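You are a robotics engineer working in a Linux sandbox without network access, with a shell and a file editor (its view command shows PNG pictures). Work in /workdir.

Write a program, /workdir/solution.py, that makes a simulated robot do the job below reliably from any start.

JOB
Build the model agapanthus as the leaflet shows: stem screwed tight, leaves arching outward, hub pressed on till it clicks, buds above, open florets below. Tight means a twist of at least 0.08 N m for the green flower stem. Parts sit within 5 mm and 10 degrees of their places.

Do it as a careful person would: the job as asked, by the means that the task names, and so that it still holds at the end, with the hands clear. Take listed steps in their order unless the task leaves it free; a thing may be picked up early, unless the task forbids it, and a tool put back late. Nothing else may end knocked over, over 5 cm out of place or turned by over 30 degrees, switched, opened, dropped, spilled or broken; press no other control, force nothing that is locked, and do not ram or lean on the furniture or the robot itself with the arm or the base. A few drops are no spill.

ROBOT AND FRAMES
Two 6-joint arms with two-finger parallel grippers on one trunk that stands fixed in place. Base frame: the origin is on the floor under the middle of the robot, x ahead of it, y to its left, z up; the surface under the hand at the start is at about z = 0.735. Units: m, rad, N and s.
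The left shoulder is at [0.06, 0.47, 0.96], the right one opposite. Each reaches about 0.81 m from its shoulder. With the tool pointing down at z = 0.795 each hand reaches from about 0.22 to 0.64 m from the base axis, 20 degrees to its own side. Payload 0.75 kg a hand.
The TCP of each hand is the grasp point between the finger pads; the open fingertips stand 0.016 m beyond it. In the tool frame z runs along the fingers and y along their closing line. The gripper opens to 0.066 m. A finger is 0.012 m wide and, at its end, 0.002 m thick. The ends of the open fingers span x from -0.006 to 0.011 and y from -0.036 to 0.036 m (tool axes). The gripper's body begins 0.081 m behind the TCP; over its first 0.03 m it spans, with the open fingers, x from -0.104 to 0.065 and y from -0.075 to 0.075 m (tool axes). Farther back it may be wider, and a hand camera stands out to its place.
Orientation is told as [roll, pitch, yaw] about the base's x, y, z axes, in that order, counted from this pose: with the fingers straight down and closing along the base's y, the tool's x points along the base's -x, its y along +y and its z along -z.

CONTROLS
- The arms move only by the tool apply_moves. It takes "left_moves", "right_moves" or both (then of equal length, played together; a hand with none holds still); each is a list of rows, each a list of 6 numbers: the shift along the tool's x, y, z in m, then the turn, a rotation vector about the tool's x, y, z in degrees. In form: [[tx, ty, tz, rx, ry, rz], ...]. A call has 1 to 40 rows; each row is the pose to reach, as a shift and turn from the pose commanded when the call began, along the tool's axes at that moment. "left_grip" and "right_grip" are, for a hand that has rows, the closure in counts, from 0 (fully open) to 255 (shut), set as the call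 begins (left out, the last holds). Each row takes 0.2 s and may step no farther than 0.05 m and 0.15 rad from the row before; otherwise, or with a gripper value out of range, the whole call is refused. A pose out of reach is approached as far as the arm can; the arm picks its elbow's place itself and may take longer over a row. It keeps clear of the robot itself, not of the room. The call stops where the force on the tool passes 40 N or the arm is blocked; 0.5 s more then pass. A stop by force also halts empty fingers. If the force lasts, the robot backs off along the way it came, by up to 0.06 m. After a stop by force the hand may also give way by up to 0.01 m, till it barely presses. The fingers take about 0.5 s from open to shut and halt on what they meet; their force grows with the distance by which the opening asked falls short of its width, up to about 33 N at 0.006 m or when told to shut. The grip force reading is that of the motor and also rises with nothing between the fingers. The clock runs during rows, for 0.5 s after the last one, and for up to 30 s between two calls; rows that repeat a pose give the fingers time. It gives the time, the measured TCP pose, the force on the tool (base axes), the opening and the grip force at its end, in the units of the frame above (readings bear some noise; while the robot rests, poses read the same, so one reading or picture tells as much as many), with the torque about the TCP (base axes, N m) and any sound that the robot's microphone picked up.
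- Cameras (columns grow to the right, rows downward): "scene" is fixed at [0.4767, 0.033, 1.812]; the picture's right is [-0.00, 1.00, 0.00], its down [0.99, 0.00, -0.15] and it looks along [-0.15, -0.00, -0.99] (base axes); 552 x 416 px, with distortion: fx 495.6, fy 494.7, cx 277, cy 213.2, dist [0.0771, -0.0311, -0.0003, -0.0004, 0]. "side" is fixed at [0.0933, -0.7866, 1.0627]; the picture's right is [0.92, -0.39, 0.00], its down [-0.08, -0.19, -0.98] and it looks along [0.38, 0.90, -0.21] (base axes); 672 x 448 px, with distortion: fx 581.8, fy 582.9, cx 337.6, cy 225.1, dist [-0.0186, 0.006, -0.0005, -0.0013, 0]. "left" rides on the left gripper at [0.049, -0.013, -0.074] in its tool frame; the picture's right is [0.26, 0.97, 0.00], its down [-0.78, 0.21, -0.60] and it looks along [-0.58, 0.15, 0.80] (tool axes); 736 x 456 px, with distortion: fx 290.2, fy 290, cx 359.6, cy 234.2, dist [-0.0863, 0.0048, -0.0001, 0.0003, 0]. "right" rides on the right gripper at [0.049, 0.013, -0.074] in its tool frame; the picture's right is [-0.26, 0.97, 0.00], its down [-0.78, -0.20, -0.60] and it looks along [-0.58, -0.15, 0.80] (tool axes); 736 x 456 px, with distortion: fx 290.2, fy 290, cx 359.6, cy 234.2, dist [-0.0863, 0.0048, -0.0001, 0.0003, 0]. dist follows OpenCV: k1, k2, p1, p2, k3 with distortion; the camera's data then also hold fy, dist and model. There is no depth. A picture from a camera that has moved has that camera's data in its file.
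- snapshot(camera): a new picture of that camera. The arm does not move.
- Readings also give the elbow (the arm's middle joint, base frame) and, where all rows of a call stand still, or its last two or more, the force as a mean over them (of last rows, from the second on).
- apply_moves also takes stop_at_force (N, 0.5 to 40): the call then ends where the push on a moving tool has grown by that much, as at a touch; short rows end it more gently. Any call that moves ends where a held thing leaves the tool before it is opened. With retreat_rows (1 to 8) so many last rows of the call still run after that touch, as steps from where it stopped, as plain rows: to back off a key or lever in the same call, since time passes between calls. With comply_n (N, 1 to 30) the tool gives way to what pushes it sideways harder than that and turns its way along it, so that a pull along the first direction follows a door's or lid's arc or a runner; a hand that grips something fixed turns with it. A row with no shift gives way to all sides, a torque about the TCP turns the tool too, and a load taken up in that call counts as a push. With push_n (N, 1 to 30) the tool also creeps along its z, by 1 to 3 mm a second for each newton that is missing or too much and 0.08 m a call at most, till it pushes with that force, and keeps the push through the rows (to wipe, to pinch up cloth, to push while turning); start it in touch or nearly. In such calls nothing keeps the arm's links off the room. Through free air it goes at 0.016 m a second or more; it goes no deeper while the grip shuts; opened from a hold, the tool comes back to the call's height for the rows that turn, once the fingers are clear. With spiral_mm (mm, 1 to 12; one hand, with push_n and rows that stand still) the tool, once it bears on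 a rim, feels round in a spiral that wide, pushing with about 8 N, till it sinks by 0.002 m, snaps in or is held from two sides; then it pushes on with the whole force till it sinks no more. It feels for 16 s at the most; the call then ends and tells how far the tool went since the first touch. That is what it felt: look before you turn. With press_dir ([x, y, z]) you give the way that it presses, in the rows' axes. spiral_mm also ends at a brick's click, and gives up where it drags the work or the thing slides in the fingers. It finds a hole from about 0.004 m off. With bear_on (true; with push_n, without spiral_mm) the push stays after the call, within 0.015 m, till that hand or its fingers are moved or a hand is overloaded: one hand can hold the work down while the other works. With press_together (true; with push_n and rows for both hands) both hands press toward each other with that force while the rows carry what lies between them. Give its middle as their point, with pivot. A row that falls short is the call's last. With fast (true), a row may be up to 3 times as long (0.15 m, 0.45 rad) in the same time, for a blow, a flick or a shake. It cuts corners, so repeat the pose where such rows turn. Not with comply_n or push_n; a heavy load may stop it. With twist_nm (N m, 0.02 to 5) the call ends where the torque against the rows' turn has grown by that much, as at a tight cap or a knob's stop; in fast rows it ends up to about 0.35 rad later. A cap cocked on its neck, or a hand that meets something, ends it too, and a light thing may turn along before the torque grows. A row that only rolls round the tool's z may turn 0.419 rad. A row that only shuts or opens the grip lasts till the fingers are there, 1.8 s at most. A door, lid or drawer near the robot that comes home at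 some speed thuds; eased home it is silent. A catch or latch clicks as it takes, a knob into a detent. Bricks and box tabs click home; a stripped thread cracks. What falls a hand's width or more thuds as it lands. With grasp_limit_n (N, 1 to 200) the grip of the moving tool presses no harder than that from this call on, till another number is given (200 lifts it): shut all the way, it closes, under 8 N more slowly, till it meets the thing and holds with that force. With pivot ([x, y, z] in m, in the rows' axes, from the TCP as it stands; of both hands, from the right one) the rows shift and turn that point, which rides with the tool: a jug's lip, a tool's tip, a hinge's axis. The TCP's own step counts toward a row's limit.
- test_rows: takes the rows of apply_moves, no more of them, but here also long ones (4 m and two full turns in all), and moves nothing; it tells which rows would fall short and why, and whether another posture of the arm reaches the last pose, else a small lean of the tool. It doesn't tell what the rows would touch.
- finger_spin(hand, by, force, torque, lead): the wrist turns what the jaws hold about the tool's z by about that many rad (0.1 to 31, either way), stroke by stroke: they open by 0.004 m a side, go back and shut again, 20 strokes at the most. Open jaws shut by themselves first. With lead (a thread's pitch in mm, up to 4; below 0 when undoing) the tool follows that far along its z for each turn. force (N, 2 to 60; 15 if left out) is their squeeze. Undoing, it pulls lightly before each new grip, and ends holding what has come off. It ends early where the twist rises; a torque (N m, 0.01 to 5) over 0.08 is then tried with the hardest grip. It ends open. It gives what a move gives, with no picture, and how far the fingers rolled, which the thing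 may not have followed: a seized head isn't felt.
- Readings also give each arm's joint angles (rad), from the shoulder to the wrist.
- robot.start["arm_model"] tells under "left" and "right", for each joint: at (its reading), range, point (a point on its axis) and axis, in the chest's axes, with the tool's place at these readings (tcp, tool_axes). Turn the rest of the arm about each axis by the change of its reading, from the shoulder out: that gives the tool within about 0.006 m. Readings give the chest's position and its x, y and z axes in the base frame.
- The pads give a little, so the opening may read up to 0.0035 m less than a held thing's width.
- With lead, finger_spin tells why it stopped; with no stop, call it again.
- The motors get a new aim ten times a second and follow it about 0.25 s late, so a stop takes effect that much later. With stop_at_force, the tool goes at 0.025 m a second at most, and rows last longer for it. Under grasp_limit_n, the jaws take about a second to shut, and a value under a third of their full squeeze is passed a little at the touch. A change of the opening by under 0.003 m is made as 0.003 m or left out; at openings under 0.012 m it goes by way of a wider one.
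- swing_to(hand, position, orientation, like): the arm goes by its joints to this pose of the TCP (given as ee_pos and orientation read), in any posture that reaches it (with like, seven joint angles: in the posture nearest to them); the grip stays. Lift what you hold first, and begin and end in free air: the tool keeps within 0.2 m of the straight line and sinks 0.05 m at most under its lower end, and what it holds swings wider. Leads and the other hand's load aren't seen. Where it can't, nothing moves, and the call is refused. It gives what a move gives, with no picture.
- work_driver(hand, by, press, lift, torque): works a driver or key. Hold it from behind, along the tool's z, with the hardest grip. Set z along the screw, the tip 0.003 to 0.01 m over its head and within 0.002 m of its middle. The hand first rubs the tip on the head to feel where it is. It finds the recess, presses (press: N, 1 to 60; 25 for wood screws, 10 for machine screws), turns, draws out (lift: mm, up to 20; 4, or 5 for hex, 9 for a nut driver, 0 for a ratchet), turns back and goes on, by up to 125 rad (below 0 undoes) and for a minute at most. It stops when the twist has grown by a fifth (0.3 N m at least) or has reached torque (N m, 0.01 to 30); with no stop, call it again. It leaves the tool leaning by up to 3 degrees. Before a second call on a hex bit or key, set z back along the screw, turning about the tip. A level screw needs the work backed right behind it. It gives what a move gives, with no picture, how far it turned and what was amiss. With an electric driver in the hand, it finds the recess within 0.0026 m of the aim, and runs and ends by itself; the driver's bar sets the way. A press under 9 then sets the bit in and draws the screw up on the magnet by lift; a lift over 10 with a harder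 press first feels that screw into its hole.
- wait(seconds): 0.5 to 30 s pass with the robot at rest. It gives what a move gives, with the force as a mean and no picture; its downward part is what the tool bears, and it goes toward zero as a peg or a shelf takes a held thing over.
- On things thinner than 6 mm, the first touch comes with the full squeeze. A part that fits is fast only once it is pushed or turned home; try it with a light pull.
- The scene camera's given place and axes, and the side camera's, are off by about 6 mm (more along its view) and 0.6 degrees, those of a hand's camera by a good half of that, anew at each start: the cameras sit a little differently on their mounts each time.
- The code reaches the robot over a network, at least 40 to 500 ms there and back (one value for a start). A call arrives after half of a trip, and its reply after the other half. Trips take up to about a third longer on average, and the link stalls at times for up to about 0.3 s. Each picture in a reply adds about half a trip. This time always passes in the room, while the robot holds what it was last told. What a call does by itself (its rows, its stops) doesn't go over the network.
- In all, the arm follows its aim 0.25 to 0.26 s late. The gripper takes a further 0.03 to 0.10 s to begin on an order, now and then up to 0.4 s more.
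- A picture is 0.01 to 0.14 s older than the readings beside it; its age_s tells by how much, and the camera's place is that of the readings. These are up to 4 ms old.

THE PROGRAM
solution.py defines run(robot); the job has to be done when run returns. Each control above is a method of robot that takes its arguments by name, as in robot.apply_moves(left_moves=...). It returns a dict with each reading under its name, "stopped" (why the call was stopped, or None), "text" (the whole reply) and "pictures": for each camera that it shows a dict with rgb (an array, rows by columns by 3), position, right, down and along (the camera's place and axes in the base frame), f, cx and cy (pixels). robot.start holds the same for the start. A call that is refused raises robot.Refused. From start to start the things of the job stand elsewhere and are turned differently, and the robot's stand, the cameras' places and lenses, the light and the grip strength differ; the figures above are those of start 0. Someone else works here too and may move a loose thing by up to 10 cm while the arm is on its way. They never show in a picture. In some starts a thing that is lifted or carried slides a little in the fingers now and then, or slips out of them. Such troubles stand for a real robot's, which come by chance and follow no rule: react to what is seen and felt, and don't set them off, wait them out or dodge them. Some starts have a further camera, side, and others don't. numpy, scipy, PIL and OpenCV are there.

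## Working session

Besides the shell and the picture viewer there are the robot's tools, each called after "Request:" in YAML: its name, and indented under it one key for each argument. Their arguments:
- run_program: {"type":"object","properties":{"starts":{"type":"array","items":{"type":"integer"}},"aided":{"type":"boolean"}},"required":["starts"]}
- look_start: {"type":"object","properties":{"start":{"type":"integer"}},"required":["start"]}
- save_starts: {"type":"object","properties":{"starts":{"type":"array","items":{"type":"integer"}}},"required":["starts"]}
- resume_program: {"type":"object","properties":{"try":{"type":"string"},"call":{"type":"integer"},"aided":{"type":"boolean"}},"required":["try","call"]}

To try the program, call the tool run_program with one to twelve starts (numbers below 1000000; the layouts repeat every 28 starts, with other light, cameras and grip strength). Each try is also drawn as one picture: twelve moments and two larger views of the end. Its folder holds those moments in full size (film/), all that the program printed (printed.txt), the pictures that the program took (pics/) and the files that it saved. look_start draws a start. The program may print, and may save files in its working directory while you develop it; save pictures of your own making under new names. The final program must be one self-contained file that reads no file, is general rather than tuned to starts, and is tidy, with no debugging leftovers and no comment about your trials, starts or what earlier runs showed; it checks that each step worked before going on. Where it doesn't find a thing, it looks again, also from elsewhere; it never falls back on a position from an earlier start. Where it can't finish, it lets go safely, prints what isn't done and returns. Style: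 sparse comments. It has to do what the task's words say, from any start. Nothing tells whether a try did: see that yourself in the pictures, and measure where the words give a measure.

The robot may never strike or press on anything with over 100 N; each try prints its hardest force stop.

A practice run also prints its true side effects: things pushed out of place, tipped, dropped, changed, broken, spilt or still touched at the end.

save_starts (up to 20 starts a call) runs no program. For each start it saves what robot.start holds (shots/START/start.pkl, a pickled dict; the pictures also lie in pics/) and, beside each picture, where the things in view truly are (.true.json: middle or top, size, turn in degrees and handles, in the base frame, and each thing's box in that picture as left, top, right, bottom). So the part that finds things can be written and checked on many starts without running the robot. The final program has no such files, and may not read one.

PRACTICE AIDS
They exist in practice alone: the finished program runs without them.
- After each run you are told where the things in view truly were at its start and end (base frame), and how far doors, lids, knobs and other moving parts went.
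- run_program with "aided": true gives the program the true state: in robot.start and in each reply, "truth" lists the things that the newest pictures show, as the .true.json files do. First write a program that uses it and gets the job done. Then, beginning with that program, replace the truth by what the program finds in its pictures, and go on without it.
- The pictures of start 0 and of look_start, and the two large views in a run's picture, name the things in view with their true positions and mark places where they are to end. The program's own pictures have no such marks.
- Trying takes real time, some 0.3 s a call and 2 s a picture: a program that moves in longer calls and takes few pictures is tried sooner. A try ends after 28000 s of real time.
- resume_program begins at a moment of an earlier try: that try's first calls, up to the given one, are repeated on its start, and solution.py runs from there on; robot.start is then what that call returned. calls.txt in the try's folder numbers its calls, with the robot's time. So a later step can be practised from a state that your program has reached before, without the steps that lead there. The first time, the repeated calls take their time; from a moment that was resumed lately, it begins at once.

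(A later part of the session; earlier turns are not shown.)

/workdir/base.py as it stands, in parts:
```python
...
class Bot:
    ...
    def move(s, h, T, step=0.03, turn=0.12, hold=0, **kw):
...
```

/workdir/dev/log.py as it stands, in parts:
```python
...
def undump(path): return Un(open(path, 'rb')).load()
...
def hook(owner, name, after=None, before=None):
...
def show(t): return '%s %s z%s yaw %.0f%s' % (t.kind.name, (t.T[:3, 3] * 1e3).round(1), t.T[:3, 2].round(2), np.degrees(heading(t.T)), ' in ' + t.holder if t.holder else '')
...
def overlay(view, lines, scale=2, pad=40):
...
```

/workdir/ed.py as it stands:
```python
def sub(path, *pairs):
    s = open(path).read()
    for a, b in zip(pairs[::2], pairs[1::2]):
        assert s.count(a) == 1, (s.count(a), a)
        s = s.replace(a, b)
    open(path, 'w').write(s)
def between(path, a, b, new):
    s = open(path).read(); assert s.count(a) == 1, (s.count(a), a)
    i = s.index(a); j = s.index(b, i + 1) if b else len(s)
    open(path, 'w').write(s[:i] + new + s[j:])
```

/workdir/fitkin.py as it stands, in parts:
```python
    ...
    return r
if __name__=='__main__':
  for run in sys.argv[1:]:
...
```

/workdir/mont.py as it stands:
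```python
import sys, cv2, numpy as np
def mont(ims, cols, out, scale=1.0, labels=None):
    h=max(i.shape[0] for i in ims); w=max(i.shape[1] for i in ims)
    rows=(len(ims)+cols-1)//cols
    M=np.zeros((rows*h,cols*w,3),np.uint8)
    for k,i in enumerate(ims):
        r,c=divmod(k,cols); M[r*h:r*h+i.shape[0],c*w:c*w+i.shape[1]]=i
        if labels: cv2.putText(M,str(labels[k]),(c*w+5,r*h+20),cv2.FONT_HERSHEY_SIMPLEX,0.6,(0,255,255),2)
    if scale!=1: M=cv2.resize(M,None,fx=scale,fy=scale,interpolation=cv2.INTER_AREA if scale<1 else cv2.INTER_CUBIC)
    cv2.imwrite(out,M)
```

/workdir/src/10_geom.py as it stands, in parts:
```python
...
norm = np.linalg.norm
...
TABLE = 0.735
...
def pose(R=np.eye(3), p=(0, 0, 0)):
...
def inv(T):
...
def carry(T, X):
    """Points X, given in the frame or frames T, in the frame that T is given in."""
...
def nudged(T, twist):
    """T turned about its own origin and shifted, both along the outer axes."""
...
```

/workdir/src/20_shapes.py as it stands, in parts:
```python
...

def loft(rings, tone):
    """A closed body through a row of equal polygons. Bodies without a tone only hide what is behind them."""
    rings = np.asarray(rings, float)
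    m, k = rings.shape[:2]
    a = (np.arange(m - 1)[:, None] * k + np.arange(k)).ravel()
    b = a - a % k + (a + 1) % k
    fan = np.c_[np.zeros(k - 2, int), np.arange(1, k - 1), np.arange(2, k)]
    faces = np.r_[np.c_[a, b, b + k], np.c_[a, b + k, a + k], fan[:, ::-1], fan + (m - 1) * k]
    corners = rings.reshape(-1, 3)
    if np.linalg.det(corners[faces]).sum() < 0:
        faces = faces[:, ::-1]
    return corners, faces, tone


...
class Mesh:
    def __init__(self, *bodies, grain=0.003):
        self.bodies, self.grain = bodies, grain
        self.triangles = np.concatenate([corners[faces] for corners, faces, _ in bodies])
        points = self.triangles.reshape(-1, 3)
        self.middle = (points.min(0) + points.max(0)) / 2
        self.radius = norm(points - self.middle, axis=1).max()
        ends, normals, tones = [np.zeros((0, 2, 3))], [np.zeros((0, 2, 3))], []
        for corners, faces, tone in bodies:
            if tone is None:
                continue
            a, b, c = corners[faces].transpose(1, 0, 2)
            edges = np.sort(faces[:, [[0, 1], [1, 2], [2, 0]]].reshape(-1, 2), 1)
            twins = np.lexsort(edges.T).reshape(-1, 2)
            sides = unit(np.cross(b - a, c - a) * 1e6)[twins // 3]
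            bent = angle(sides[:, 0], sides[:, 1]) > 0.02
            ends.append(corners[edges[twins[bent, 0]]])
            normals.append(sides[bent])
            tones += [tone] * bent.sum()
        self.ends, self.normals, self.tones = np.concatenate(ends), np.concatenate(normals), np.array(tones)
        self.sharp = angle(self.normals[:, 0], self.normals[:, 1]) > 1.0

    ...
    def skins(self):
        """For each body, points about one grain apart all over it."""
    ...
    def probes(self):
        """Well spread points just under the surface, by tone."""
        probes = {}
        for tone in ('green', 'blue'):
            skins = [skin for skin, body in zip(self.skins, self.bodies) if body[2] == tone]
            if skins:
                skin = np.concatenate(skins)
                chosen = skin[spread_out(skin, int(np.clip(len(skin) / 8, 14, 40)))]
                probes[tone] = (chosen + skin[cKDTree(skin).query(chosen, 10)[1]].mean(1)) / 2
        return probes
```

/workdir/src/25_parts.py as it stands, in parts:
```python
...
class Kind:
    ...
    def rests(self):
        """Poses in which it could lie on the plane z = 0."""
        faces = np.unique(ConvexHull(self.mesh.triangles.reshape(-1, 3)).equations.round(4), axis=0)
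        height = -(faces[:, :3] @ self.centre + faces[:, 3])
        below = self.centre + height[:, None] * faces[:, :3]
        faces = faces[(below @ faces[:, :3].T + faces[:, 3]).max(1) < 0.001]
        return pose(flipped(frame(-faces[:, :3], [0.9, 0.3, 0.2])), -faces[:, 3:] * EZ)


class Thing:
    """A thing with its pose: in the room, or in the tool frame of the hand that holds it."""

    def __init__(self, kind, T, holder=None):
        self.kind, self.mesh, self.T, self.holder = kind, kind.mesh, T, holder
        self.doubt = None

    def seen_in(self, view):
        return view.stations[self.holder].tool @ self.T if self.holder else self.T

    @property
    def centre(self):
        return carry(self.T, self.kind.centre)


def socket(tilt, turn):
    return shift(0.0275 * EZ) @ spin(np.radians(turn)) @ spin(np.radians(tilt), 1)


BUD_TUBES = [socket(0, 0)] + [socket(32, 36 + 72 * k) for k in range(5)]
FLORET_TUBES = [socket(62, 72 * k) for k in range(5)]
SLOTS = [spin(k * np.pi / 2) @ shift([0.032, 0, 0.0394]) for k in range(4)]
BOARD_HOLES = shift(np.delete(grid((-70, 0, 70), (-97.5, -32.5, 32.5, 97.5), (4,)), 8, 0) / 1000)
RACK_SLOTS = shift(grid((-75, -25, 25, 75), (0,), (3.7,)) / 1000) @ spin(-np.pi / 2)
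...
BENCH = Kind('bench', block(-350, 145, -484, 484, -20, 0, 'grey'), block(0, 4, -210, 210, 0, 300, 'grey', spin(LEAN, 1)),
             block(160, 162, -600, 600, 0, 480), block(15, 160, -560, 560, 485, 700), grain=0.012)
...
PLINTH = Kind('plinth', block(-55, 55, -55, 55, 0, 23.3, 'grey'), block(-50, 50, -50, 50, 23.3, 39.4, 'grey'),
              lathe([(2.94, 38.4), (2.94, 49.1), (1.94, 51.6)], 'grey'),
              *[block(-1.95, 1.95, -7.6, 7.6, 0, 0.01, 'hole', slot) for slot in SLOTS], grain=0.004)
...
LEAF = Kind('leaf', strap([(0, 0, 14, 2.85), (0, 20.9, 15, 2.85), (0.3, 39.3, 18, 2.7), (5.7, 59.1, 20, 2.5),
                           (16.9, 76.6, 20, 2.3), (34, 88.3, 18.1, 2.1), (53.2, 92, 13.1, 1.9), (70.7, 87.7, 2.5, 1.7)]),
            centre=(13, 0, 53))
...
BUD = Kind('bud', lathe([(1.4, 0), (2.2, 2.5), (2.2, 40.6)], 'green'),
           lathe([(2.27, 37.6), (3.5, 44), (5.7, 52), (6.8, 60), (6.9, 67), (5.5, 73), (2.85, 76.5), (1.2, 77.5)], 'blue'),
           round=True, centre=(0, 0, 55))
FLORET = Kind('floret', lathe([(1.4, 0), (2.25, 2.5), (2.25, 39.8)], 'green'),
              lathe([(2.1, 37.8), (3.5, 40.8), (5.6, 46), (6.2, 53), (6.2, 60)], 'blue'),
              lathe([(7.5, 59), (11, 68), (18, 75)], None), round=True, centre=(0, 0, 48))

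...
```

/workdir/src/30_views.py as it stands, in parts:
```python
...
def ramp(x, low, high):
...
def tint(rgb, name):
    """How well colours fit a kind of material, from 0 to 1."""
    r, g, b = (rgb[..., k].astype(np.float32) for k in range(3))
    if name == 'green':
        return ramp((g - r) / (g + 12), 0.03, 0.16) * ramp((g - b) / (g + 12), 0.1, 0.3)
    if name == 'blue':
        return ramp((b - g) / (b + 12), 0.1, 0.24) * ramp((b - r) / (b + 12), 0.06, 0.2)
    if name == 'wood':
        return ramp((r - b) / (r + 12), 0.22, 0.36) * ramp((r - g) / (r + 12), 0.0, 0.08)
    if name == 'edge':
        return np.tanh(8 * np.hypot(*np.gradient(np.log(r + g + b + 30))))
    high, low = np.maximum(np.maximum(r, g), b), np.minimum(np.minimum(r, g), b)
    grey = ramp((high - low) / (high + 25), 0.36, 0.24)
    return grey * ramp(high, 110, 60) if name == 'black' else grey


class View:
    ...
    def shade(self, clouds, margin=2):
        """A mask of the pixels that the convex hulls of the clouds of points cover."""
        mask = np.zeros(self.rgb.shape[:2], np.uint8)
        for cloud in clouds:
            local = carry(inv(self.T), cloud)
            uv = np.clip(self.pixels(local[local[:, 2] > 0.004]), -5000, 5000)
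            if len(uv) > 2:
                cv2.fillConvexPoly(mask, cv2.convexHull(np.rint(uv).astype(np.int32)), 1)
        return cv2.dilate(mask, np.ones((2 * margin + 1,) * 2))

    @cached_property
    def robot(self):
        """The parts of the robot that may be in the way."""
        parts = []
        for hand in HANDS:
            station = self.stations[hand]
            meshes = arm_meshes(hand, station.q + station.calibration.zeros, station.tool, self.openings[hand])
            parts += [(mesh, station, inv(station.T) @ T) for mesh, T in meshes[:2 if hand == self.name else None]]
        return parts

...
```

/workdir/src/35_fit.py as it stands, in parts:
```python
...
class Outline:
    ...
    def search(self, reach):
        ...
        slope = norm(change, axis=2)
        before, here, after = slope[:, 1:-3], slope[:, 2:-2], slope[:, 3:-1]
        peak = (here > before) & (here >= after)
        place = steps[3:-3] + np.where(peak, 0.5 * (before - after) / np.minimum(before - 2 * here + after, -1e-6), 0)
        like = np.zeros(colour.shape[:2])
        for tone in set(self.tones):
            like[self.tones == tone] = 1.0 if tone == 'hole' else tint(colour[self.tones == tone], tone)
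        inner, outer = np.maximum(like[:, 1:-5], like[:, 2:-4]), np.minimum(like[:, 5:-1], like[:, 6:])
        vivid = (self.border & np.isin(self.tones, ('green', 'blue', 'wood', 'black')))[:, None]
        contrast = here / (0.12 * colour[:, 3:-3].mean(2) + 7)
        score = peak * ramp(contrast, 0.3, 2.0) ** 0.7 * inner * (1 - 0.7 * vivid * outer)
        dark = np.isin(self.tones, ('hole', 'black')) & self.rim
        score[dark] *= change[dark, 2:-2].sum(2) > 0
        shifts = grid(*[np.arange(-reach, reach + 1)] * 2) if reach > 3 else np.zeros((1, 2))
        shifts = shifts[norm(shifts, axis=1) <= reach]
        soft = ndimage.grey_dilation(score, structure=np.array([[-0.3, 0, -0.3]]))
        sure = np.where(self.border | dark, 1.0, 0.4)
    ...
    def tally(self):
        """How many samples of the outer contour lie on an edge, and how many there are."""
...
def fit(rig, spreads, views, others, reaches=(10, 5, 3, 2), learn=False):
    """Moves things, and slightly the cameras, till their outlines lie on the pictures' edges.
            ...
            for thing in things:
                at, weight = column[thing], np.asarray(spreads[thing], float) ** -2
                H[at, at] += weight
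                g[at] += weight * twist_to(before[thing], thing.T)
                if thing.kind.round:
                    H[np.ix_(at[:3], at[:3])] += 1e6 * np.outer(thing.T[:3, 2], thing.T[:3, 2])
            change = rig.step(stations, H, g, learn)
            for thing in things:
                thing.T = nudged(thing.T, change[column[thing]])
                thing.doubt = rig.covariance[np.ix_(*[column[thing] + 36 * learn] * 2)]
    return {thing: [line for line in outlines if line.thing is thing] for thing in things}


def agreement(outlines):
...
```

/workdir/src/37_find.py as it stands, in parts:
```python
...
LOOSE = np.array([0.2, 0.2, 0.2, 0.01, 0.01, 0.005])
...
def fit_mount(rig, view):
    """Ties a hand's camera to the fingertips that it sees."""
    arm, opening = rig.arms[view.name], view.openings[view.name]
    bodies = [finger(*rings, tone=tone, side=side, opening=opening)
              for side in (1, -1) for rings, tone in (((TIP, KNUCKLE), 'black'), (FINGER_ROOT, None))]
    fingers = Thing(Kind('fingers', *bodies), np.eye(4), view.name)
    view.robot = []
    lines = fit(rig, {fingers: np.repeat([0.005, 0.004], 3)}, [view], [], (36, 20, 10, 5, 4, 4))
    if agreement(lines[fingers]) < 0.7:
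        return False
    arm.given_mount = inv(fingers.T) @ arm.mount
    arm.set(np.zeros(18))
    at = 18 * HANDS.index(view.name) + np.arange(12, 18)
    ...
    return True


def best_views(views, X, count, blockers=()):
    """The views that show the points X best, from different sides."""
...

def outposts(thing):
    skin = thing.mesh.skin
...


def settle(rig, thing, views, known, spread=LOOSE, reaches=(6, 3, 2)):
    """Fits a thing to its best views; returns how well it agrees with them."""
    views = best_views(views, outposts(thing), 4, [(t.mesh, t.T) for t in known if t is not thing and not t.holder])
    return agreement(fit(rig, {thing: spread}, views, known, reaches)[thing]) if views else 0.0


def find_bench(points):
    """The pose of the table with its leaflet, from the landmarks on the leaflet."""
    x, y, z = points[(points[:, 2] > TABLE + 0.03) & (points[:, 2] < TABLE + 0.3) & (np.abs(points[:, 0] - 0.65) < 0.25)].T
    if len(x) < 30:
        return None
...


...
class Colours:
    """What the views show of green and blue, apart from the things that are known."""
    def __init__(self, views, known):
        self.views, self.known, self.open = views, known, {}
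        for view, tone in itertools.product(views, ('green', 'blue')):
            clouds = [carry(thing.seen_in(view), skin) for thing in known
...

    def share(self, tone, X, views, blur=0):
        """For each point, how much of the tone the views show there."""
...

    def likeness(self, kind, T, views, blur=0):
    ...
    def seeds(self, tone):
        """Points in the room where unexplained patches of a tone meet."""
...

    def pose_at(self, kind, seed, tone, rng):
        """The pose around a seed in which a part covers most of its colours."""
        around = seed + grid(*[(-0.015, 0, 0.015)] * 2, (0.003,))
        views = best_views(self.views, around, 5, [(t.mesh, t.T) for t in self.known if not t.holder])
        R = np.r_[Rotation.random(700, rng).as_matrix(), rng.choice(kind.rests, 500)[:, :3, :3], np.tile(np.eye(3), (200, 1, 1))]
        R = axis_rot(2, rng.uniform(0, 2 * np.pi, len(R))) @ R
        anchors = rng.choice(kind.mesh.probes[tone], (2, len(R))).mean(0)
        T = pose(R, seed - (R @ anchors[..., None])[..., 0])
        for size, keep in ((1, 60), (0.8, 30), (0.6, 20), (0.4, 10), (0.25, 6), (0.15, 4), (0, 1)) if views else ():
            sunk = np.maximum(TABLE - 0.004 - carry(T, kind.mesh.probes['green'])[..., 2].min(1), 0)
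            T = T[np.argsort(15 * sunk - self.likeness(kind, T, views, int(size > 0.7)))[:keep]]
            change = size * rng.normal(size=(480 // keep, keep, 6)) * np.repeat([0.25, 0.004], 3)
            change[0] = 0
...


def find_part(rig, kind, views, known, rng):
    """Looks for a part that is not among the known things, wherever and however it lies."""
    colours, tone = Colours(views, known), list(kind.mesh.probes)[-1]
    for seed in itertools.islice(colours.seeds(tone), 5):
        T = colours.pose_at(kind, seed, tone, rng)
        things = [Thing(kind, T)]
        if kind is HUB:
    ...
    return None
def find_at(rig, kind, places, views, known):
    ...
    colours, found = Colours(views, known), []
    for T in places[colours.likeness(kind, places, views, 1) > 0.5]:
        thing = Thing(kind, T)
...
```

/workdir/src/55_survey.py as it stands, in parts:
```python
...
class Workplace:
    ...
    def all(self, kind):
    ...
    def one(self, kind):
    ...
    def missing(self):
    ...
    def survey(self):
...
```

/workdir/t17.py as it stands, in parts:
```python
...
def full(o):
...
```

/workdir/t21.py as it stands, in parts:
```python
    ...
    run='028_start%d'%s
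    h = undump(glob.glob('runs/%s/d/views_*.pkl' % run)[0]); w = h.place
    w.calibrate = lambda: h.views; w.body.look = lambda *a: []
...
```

```bash
cd /workdir
cat > e_.py <<'EOF'
from ed import *
between('src/30_views.py', "    if name == 'green':", "    if name == 'wood':", """    if name == 'green':
        return ramp((2 * g - r - b) / (g + 12), 0.14, 0.36) * ramp((g - b) / (g + 12), 0.05, 0.2)
    if name in ('blue', 'purple'):
        depth = ramp((g + 1) / (b + 2), *((0.42, 0.52) if name == 'blue' else (0.62, 0.5)))
        return ramp((b - g) / (b + 12), 0.1, 0.24) * ramp((b - r) / (b + 12), 0.06, 0.2) * depth
""")
sub('src/35_fit.py', "('green', 'blue', 'wood', 'black')", "(*HUES, 'wood', 'black')")
sub('src/20_shapes.py', "def loft(rings, tone):", "HUES = ('green', 'blue', 'purple')\n\n\ndef loft(rings, tone):",
    "        for tone in ('green', 'blue'):\n            skins = [skin for skin, body in zip(self.skins, self.bodies) if body[2] == tone]\n            if skins:\n                skin = np.concatenate(skins)\n",
    "        for tone in HUES:\n            if skins := self.skins_of(tone):\n                skin = np.concatenate(skins)\n",
    "    @cached_property\n    def probes(self):", "    def skins_of(self, tone):\n        return [skin for skin, body in zip(self.skins, self.bodies) if body[2] in (tone, 'ragged ' + tone)]\n\n    @cached_property\n    def probes(self):",
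    "            if tone is None:\n", "            if tone is None or tone.startswith('ragged'):\n")
sub('src/25_parts.py', "(1.2, 77.5)], 'blue')", "(1.2, 77.5)], 'purple')", "(18, 75)], None)", "(18, 75)], 'ragged blue')")
between('src/37_find.py', "        for view, tone in itertools.product(views, ('green', 'blue')):", "    def share(self", """        for view, tone in itertools.product(views, HUES):
            clouds = [carry(thing.seen_in(view), skin) for thing in known
                      for skin in (thing.mesh.skins[1:2] if thing.kind is BENCH else thing.mesh.skins_of(tone))]
            self.open[view, tone] = view.free & (1 - view.shade(clouds))

""")
sub('src/37_find.py', "    view.robot = []\n    lines = fit(rig, {fingers: np.repeat([0.005, 0.004], 3)}, [view], [], (36, 20, 10, 5, 4, 4))\n",
    "    view.robot = []\n    lines = fit(rig, {fingers: np.repeat([0.005, 0.004], 3)}, [view], [], (36, 20, 10, 5, 4, 4))\n    del view.robot\n")
EOF
python e_.py
cat > sv.py <<'EOF'
from off import *
import sys
def report(h, w):
    names = {'floret': FLORET, 'bud': BUD, 'plinth': PLINTH, 'leaf': LEAF}; D = []
    for t in h.truth:
        kind = names[t['name'].split()[-1]]; c = np.array(t['centre'])
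        d = [carry(x.T, kind.mesh.middle) - c for x in w.all(kind)]
        D.append((kind.name, c, min(d, key=norm) if d else np.full(3, 9)))
    m = np.median([d[2] for d in D], 0)
    return [(n, c, ((d - m) * 1e3).round()) for n, c, d in D if norm(d - m) > 0.005]
if __name__ == '__main__':
  for run in sys.argv[1:]:
    h = undump(glob.glob('runs/%s/d/views_*.pkl' % run)[0]); w = h.place; t = time.time()
    w.calibrate = lambda: h.views; w.body.look = lambda *a: []; w.peek = lambda *a: []; w.park = lambda *a: 0
    w.survey(); print(run, 'cpu %.0f' % (time.time() - t), 'missing', [(k.name, len(w.all(k))) for k in w.missing()], *report(h, w))
EOF
cat > sv.sh <<'EOF'
export OMP_NUM_THREADS=1 OPENBLAS_NUM_THREADS=1
ls -d runs/*/d/views_*.pkl | cut -d/ -f2 | xargs -P2 -n1 python ${1:-sv.py}
EOF
sh sv.sh
```

```text
028_start1 cpu 8 missing []
028_start0 cpu 9 missing [('floret', 4)] ('floret', array([0.414, 0.444, 0.745]), array([ 160., -200.,    1.]))
028_start2 cpu 9 missing [('bud', 5)] ('bud', array([0.33 , 0.483, 0.778]), array([-7., 19., 17.])) ('bud', array([0.33 , 0.418, 0.778]), array([ -0., -64.,   0.]))
028_start3 cpu 12 missing []
028_start4 cpu 7 missing []
028_start5 cpu 9 missing []
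```

```bash
cd /workdir && cat > t20.py <<'EOF'
from sv import *
import off
ims=[];lab=[]
def rec(r, rig, spreads, views, *a, **k): rec.last=(r,views)
hook(vars(off),'fit',after=rec)
def after(s, rig, thing, *a, **k):
    if eval(sys.argv[1]) and len(k)==0:
        print('  low',round(s,2),show(thing)); r,views=rec.last
        for v in views[:4]: ims.append(overlay(v,[l for l in r[thing] if l.view is v],pad=10)); lab.append('%s %.2f %s'%(run[-2:],s,v.name))
hook(vars(off),'settle',after=after)
hook(Colours,'likeness',after=lambda r,s,k,T,*a: len(T)==11 and print(r.round(2)))
for run in sys.argv[2:]:
    h = undump(glob.glob('runs/%s/d/views_*.pkl' % run)[0]); w = h.place; t = time.time()
    w.calibrate = lambda: h.views; w.body.look = lambda *a: []; w.peek = lambda *a: []; w.park = lambda *a: 0
    w.survey()
mont(ims[:16],4,'v/a.png',0.55,lab)
EOF
python t20.py "thing.kind is BUD" 028_start2
```

```text
[0.46 0.42 0.45 0.53 0.   0.   0.55 0.59 0.   0.   0.  ]
  low 0.76 bud [330.8 549.6 739.1] z[-0.  0.  1.] yaw 0
  low 0.76 bud [401.3 485.2 739.3] z[-0. -0.  1.] yaw 0
  low 0.87 bud [401.  550.1 739.5] z[-0. -0.  1.] yaw 0
  low 0.55 bud [311.  546.4 789.9] z[ 0.29 -0.93  0.24] yaw -157
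  low 0.32 bud [316.9 408.4 785.8] z[ 0.24 -0.9   0.37] yaw -137
  low 0.33 bud [320.9 454.9 762.2] z[ 0.18 -0.63  0.76] yaw -136
  low 0.65 bud [313.3 539.  774.6] z[ 0.26 -0.82  0.5 ] yaw 52
  low 0.82 bud [330.  358.3 740.1] z[ 0.02 -0.06  1.  ] yaw -134
  low 0.24 bud [320.6 474.9 790.2] z[ 0.18 -0.94  0.29] yaw 22
  low 0.24 bud [336.  435.5 824.6] z[-0.11  0.86 -0.5 ] yaw 96
  low 0.0 bud [320.4 477.1 776.2] z[-0.27  0.72 -0.64] yaw 138
  low 0.0 bud [313.  599.9 744.4] z[-0.22 -0.94 -0.27] yaw -21Traceback (most recent call last):
  File "/workdir/t20.py", line 15, in <module>
    w.survey()
    ~~~~~~~~^^
  File "src/55_survey.py", line 113, in survey
    self.search(views)
    ~~~~~~~~~~~^^^^^^^
  File "src/55_survey.py", line 106, in search
    while kind in self.missing() and (part := find_part(self.rig, kind, views, self.things, self.rng)):
                                              ~~~~~~~~~^^^^^^^^^^^^^^^^^^^^^^^^^^^^^^^^^^^^^^^^^^^^^^
  File "src/37_find.py", line 182, in find_part
    scores.append(settle(rig, thing, views, known))
                  ~~~~~~^^^^^^^^^^^^^^^^^^^^^^^^^^
  File "dev/log.py", line 56, in f
    if after: after(r, *a, **k)
              ~~~~~^^^^^^^^^^^^
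  File "/workdir/t20.py", line 9, in after
    for v in views[:4]: ims.append(overlay(v,[l for l in r[thing] if l.view is v],pad=10)); lab.append('%s %.2f %s'%(run[-2:],s,v.name))
                                                         ~^^^^^^^
KeyError: <off.Thing object at 0x7f925ee46510>
```

View /workdir/v/a.png

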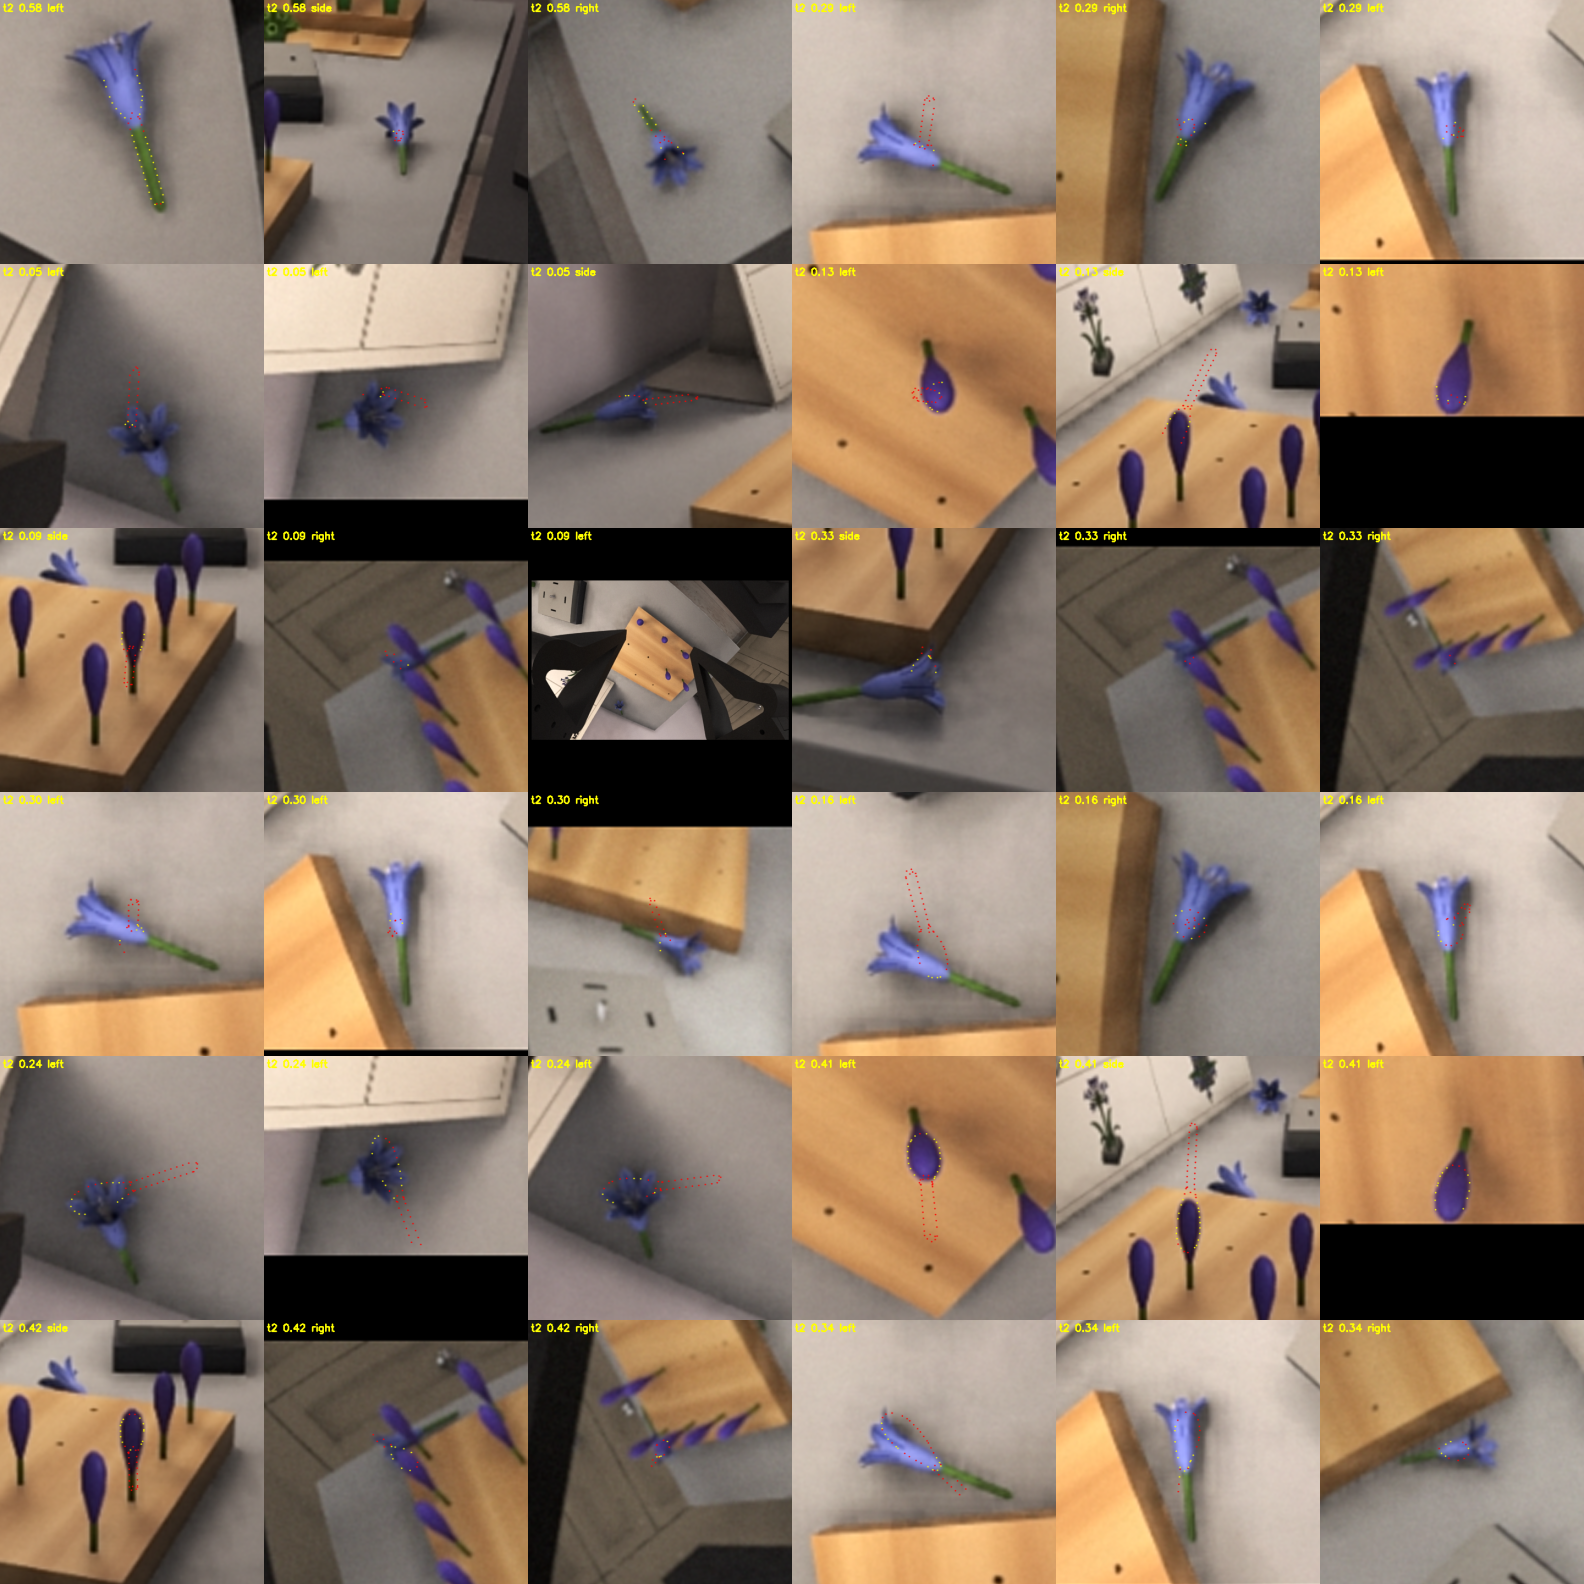

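```bash
cd /workdir && grep -E "sight|drive|TRUTH" runs/027_start0/trace.txt | cut -d']' -f2- | cut -c1-90 | sed -n 42,90p; echo; grep -E "sight|drive" runs/025_start0/trace.txt | cut -d']' -f2- | cut -c1-80 | head -22
```

```text
   drive 1 [-0.5 -0.1 -0.5] [-1.6  1.1 -0.4] 0.0144 
   drive 11 [-2.3  0.9 -0.3] [ 0.3 -0.1 -2.5] 0.0044 
 sight aside 1.6 over mouth 16.5 turn 3.4
   drive 4 [ 0.7  0.2 -0.1] [ 0.5 -0.8  1.3] 0.0044 
 sight aside 1.8 over mouth 6.2 turn 0.1
   drive 2 [ 0.   0.4 -0.7] [1.  0.  1.5] 0.0044 
   drive 1 [-0.9  0.1 -1. ] [-1.1  1.1 -0.5] 0.0044 
   drive 1 [ 0.5  1.2 -0.6] [-1.8  0.1 -1.2] 0.0044 
   drive 1 [-0.1  0.2  0. ] [-0.6  2.2 -1.8] 0.0044 
 sight aside 1.1 over mouth 1.8 turn 0.3
   drive 3 [-0.6 -0.2  0.1] [0.5 0.5 1.4] 0.0044 
 sight aside 0.5 over mouth -3.6 turn 0.1
 TRUTH purple bud [0.396, 0.027, 0.989] 1 [0.95, 1.028]
 TRUTH purple bud [0.413, 0.054, 0.989] 32 [0.952, 1.026]
   drive 2 [-0.6 -0.4  0.6] [1.3 0.1 1.3] 0.0044 
 sight aside 0.4 over mouth -6.1 turn 0.1
 TRUTH purple bud [0.397, 0.026, 0.989] 5 [0.95, 1.028]
 TRUTH purple bud [0.412, 0.053, 0.987] 32 [0.95, 1.024]
   drive 2 [-0.3 -0.1  0.2] [ 0.1 -0.3  1.8] 0.0044 
 sight aside 0.6 over mouth -10.3 turn 0.5
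 TRUTH purple bud [0.399, 0.025, 0.989] 8 [0.949, 1.029]
 TRUTH purple bud [0.411, 0.051, 0.984] 32 [0.948, 1.021]
   drive 1 [-0.7 -0.1 -0. ] [ 2.9 -1.8 -0.2] 0.0044 
 sight aside 0.6 over mouth -11.5 turn 0.5
 TRUTH purple bud [0.393, 0.03, 0.989] 6 [0.949, 1.029]
 TRUTH purple bud [0.411, 0.051, 0.982] 32 [0.945, 1.019]
   drive 2 [-0.1  0.4  2.8] [0.3 3.1 3.7] 0.0044 
 sight aside 0.5 over mouth -12.6 turn 0.4
 TRUTH purple bud [0.393, 0.03, 0.989] 6 [0.949, 1.028]
 TRUTH purple bud [0.41, 0.05, 0.981] 32 [0.945, 1.018]
   drive 3 [1.4 2.  5.2] [-1.7  7.3  4.8] 0.0044 
 sight aside 0.5 over mouth -12.7 turn 0.2
 TRUTH purple bud [0.394, 0.03, 0.989] 6 [0.949, 1.028]
 TRUTH purple bud [0.411, 0.049, 0.981] 32 [0.945, 1.018]
   drive 5 [3.5 2.5 8.2] [-0.6  5.4  7.5] 0.0044 
 sight aside 0.7 over mouth -12.6 turn 0.4
 TRUTH purple bud [0.395, 0.029, 0.989] 7 [0.95, 1.029]
 TRUTH purple bud [0.412, 0.048, 0.982] 32 [0.945, 1.018]
   drive 10 [-0.  -0.4  1.4] [ 4.  -2.2 -0.4] 0.0144 
 TRUTH purple bud [0.398, 0.028, 0.989] 6 [0.95, 1.028]
 TRUTH purple bud [0.412, 0.052, 0.979] 38 [0.943, 1.016]

   drive 4 [0.4 0.3 2.1] [-3.3 -5.5  1.3] 0.0174 
   drive 8 [-0.8 -1.5  1.8] [-3.1 -4.1  3.6] 0.0174 
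   drive 1 [-0.3 -0.4  0.4] [ 0.1  1.6 11.6] 0.0144 [-0. -0. -6.]
   drive 1 [-0.5 -0.7  0.2] [ 2.3  1.5 12.6] 0.0144 [ -0.  -0. -12.]
   drive 1 [-0.6 -1.1  0.4] [ 1.1  2.  16.8] 0.0141 [ -0.  -0. -18.]
   drive 1 [-0.   0.3 -0.1] [-0.6  1.5 -2.2] 0.0141 
   drive 3 [-0.1 -0.5 -0.1] [ 1.1  1.6 -2.4] 0.017 
   drive 9 [-0.9 -1.9 -3.3] [ 2.5  3.3 -2.4] 0.0296 
   drive 5 [-2.8 -1.5 -0.3] [-4.  -2.6  2. ] 0.0166 
   drive 2 [ 0.4  0.1 -0.1] [-0.9 -1.8  0.3] 0.0166 
   drive 7 [ 2.1 -0.4  1.6] [-2.5 -2.3  0.4] 0.0166 
   drive 1 [-0.8 -1.  -0.6] [3.  1.2 0.6] 0.0166 
   drive 11 [ 0.2  0.  -2.2] [-0.4  1.3 -2.5] 0.0085 
 sight aside 2.4 over mouth 14.6 turn 1.0
   drive 4 [-0.3 -1.1 -3.2] [2.6 3.6 0.1] 0.0085 
   drive 2 [-0.1 -1.1 -2.5] [ 0.3  0.1 -1.5] 0.0085 
   drive 2 [-0. -1. -2.] [ 0.4  0.2 -1.8] 0.0085 
   drive 1 [-0.9 -0.5 -1.8] [ 0.3 -0.8 -0.9] 0.0085 
 sight aside 1.6 over mouth 4.5 turn 0.4
   drive 1 [-0.8 -0.4 -1.7] [1.3 3.2 0.4] 0.0085 
   drive 1 [-0.3  0.1  0.6] [-1.7 -2.  -1.7] 0.0085 
   drive 1 [-0.1  0.8  1. ] [1.6 2.8 1.4] 0.0085 
```

```bash
cd /workdir && cat > e_.py <<'EOF'
from ed import *
between('src/37_find.py', "def settle(", "def find_bench", '''def settle(rig, thing, views, known, spread=LOOSE, reaches=(6, 3, 2)):
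    """Fits a thing to its best views; returns how well it agrees with them, also without the most telling one."""
    views = best_views(views, outposts(thing), 4, standing(known, thing))
    if len(views) < 2:
        return 0.0
    lines = sorted(fit(rig, {thing: spread}, views, known, reaches)[thing], key=lambda line: line.tally()[0])
    return min(agreement(lines), agreement(lines[:-1]) + 0.2)


''')
sub('src/37_find.py', "def outposts(thing):", '''def standing(things, but=None):
    """The (mesh, pose) pairs of the things that no hand holds."""
    return [(thing.mesh, thing.T) for thing in things if thing is not but and not thing.holder]


def outposts(thing):''',
 "around, 5, [(t.mesh, t.T) for t in self.known if not t.holder])", "around, 5, standing(self.known))",
 "        T = pose(R, seed - (R @ anchors[..., None])[..., 0])\n",
 "        T = pose(R, seed - (R @ anchors[..., None])[..., 0])\n        T[700::2, 2, 3] -= np.minimum(kind.lowest(T[700::2]) - TABLE, 0.025)\n",
 """            sunk = np.maximum(TABLE - 0.004 - carry(T, kind.mesh.probes['green'])[..., 2].min(1), 0)
            T = T[np.argsort(15 * sunk - self.likeness(kind, T, views, int(size > 0.7)))[:keep]]
""", """            height = kind.lowest(T) - TABLE
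            odd = 15 * np.maximum(-0.004 - height, 0) + 0.05 * ramp(height, 0.003, 0.015)
            T = T[np.argsort(odd - self.likeness(kind, T, views, int(size > 0.7)))[:keep]]
""",
 "views, 1) > 0.5]", "views, 1) > 0.3]",
 "    colours, tone = Colours(views, known), list(kind.mesh.probes)[-1]\n    for seed in itertools.islice(colours.seeds(tone), 5):\n        T = colours.pose_at(kind, seed, tone, rng)\n",
 "    colours = Colours(views, known)\n    for seed in itertools.islice(colours.seeds(kind.hue), 5):\n        T = colours.pose_at(kind, seed, rng)\n",
 "def pose_at(self, kind, seed, tone, rng):", "def pose_at(self, kind, seed, rng):",
 "rng.choice(kind.mesh.probes[tone], (2, len(R)))", "rng.choice(kind.mesh.probes[kind.hue], (2, len(R)))")
sub('src/25_parts.py', '''    @cached_property
    def rests(self):''', '''    @property
    def hue(self):
        return list(self.mesh.probes)[-1]

    @cached_property
    def hull(self):
        return ConvexHull(self.mesh.triangles.reshape(-1, 3))

    def lowest(self, T):
        return carry(T, self.hull.points[self.hull.vertices])[..., 2].min(-1)

    @cached_property
    def rests(self):''', "np.unique(ConvexHull(self.mesh.triangles.reshape(-1, 3)).equations", "np.unique(self.hull.equations",
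 "        self.doubt = None\n", "        self.riders = []\n",
 '''    @property
    def centre(self):''', '''    @property
    def stack(self):
        """It and all that is built onto it."""
        return [self] + [thing for rider in self.riders for thing in rider.stack]

    @property
    def centre(self):''')
sub('src/35_fit.py', "                thing.doubt = rig.covariance[np.ix_(*[column[thing] + 36 * learn] * 2)]\n", "",
 "                thing.T = nudged(thing.T, change[column[thing]])\n", "                thing.move(nudged(thing.T, change[column[thing]]), things)\n")
sub('src/25_parts.py', '''    @property
    def stack(self):''', '''    def move(self, T, apart=()):
        for rider in self.riders:
            if rider not in apart:
                rider.move(T @ inv(self.T) @ rider.T, apart)
        self.T = T

    @property
    def stack(self):''')
EOF
python e_.py; sh sv.sh
```

```text
Traceback (most recent call last):
  File "/workdir/sv.py", line 15, in <module>
    w.survey(); print(run, 'cpu %.0f' % (time.time() - t), 'missing', [(k.name, len(w.all(k))) for k in w.missing()], *report(h, w))
    ~~~~~~~~^^
  File "src/55_survey.py", line 112, in survey
    fit(self.rig, {bench: STANDING * [1, 1, 0.05, 0.3, 3, 1]}, views[::-2], [], (24, 12, 6, 4))
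    ~~~^^^^^^^^^^^^^^^^^^^^^^^^^^^^^^^^^^^^^^^^^^^^^^^^^^^^^^^^^^^^^^^^^^^^^^^^^^^^^^^^^^^^^^^^
  File "src/35_fit.py", line 144, in fit
    thing.move(nudged(thing.T, change[column[thing]]), things)
    ~~~~~~~~~~^^^^^^^^^^^^^^^^^^^^^^^^^^^^^^^^^^^^^^^^^^^^^^^^
  File "src/25_parts.py", line 45, in move
    for rider in self.riders:
                 ^^^^^^^^^^^
AttributeError: 'Thing' object has no attribute 'riders'
Traceback (most recent call last):
  File "/workdir/sv.py", line 15, in <module>
    w.survey(); print(run, 'cpu %.0f' % (time.time() - t), 'missing', [(k.name, len(w.all(k))) for k in w.missing()], *report(h, w))
    ~~~~~~~~^^
  File "src/55_survey.py", line 112, in survey
    fit(self.rig, {bench: STANDING * [1, 1, 0.05, 0.3, 3, 1]}, views[::-2], [], (24, 12, 6, 4))
    ~~~^^^^^^^^^^^^^^^^^^^^^^^^^^^^^^^^^^^^^^^^^^^^^^^^^^^^^^^^^^^^^^^^^^^^^^^^^^^^^^^^^^^^^^^^
  File "src/35_fit.py", line 144, in fit
    thing.move(nudged(thing.T, change[column[thing]]), things)
    ~~~~~~~~~~^^^^^^^^^^^^^^^^^^^^^^^^^^^^^^^^^^^^^^^^^^^^^^^^
  File "src/25_parts.py", line 45, in move
    for rider in self.riders:
                 ^^^^^^^^^^^
AttributeError: 'Thing' object has no attribute 'riders'
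Traceback (most recent call last):
  File "/workdir/sv.py", line 15, in <module>
    w.survey(); print(run, 'cpu %.0f' % (time.time() - t), 'missing', [(k.name, len(w.all(k))) for k in w.missing()], *report(h, w))
    ~~~~~~~~^^
  File "src/55_survey.py", line 112, in survey
    fit(self.rig, {bench: STANDING * [1, 1, 0.05, 0.3, 3, 1]}, views[::-2], [], (24, 12, 6, 4))
    ~~~^^^^^^^^^^^^^^^^^^^^^^^^^^^^^^^^^^^^^^^^^^^^^^^^^^^^^^^^^^^^^^^^^^^^^^^^^^^^^^^^^^^^^^^^
  File "src/35_fit.py", line 144, in fit
    thing.move(nudged(thing.T, change[column[thing]]), things)
    ~~~~~~~~~~^^^^^^^^^^^^^^^^^^^^^^^^^^^^^^^^^^^^^^^^^^^^^^^^
  File "src/25_parts.py", line 45, in move
    for rider in self.riders:
                 ^^^^^^^^^^^
AttributeError: 'Thing' object has no attribute 'riders'
Traceback (most recent call last):
  File "/workdir/sv.py", line 15, in <module>
    w.survey(); print(run, 'cpu %.0f' % (time.time() - t), 'missing', [(k.name, len(w.all(k))) for k in w.missing()], *report(h, w))
    ~~~~~~~~^^
  File "src/55_survey.py", line 112, in survey
    fit(self.rig, {bench: STANDING * [1, 1, 0.05, 0.3, 3, 1]}, views[::-2], [], (24, 12, 6, 4))
    ~~~^^^^^^^^^^^^^^^^^^^^^^^^^^^^^^^^^^^^^^^^^^^^^^^^^^^^^^^^^^^^^^^^^^^^^^^^^^^^^^^^^^^^^^^^
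  File "src/35_fit.py", line 144, in fit
    thing.move(nudged(thing.T, change[column[thing]]), things)
    ~~~~~~~~~~^^^^^^^^^^^^^^^^^^^^^^^^^^^^^^^^^^^^^^^^^^^^^^^^
  File "src/25_parts.py", line 45, in move
    for rider in self.riders:
                 ^^^^^^^^^^^
AttributeError: 'Thing' object has no attribute 'riders'
Traceback (most recent call last):
  File "/workdir/sv.py", line 15, in <module>
    w.survey(); print(run, 'cpu %.0f' % (time.time() - t), 'missing', [(k.name, len(w.all(k))) for k in w.missing()], *report(h, w))
    ~~~~~~~~^^
  File "src/55_survey.py", line 112, in survey
    fit(self.rig, {bench: STANDING * [1, 1, 0.05, 0.3, 3, 1]}, views[::-2], [], (24, 12, 6, 4))
    ~~~^^^^^^^^^^^^^^^^^^^^^^^^^^^^^^^^^^^^^^^^^^^^^^^^^^^^^^^^^^^^^^^^^^^^^^^^^^^^^^^^^^^^^^^^
  File "src/35_fit.py", line 144, in fit
    thing.move(nudged(thing.T, change[column[thing]]), things)
    ~~~~~~~~~~^^^^^^^^^^^^^^^^^^^^^^^^^^^^^^^^^^^^^^^^^^^^^^^^
  File "src/25_parts.py", line 45, in move
    for rider in self.riders:
                 ^^^^^^^^^^^
AttributeError: 'Thing' object has no attribute 'riders'
Traceback (most recent call last):
  File "/workdir/sv.py", line 15, in <module>
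    w.survey(); print(run, 'cpu %.0f' % (time.time() - t), 'missing', [(k.name, len(w.all(k))) for k in w.missing()], *report(h, w))
    ~~~~~~~~^^
  File "src/55_survey.py", line 112, in survey
    fit(self.rig, {bench: STANDING * [1, 1, 0.05, 0.3, 3, 1]}, views[::-2], [], (24, 12, 6, 4))
    ~~~^^^^^^^^^^^^^^^^^^^^^^^^^^^^^^^^^^^^^^^^^^^^^^^^^^^^^^^^^^^^^^^^^^^^^^^^^^^^^^^^^^^^^^^^
  File "src/35_fit.py", line 144, in fit
    thing.move(nudged(thing.T, change[column[thing]]), things)
    ~~~~~~~~~~^^^^^^^^^^^^^^^^^^^^^^^^^^^^^^^^^^^^^^^^^^^^^^^^
  File "src/25_parts.py", line 45, in move
    for rider in self.riders:
                 ^^^^^^^^^^^
AttributeError: 'Thing' object has no attribute 'riders'
```

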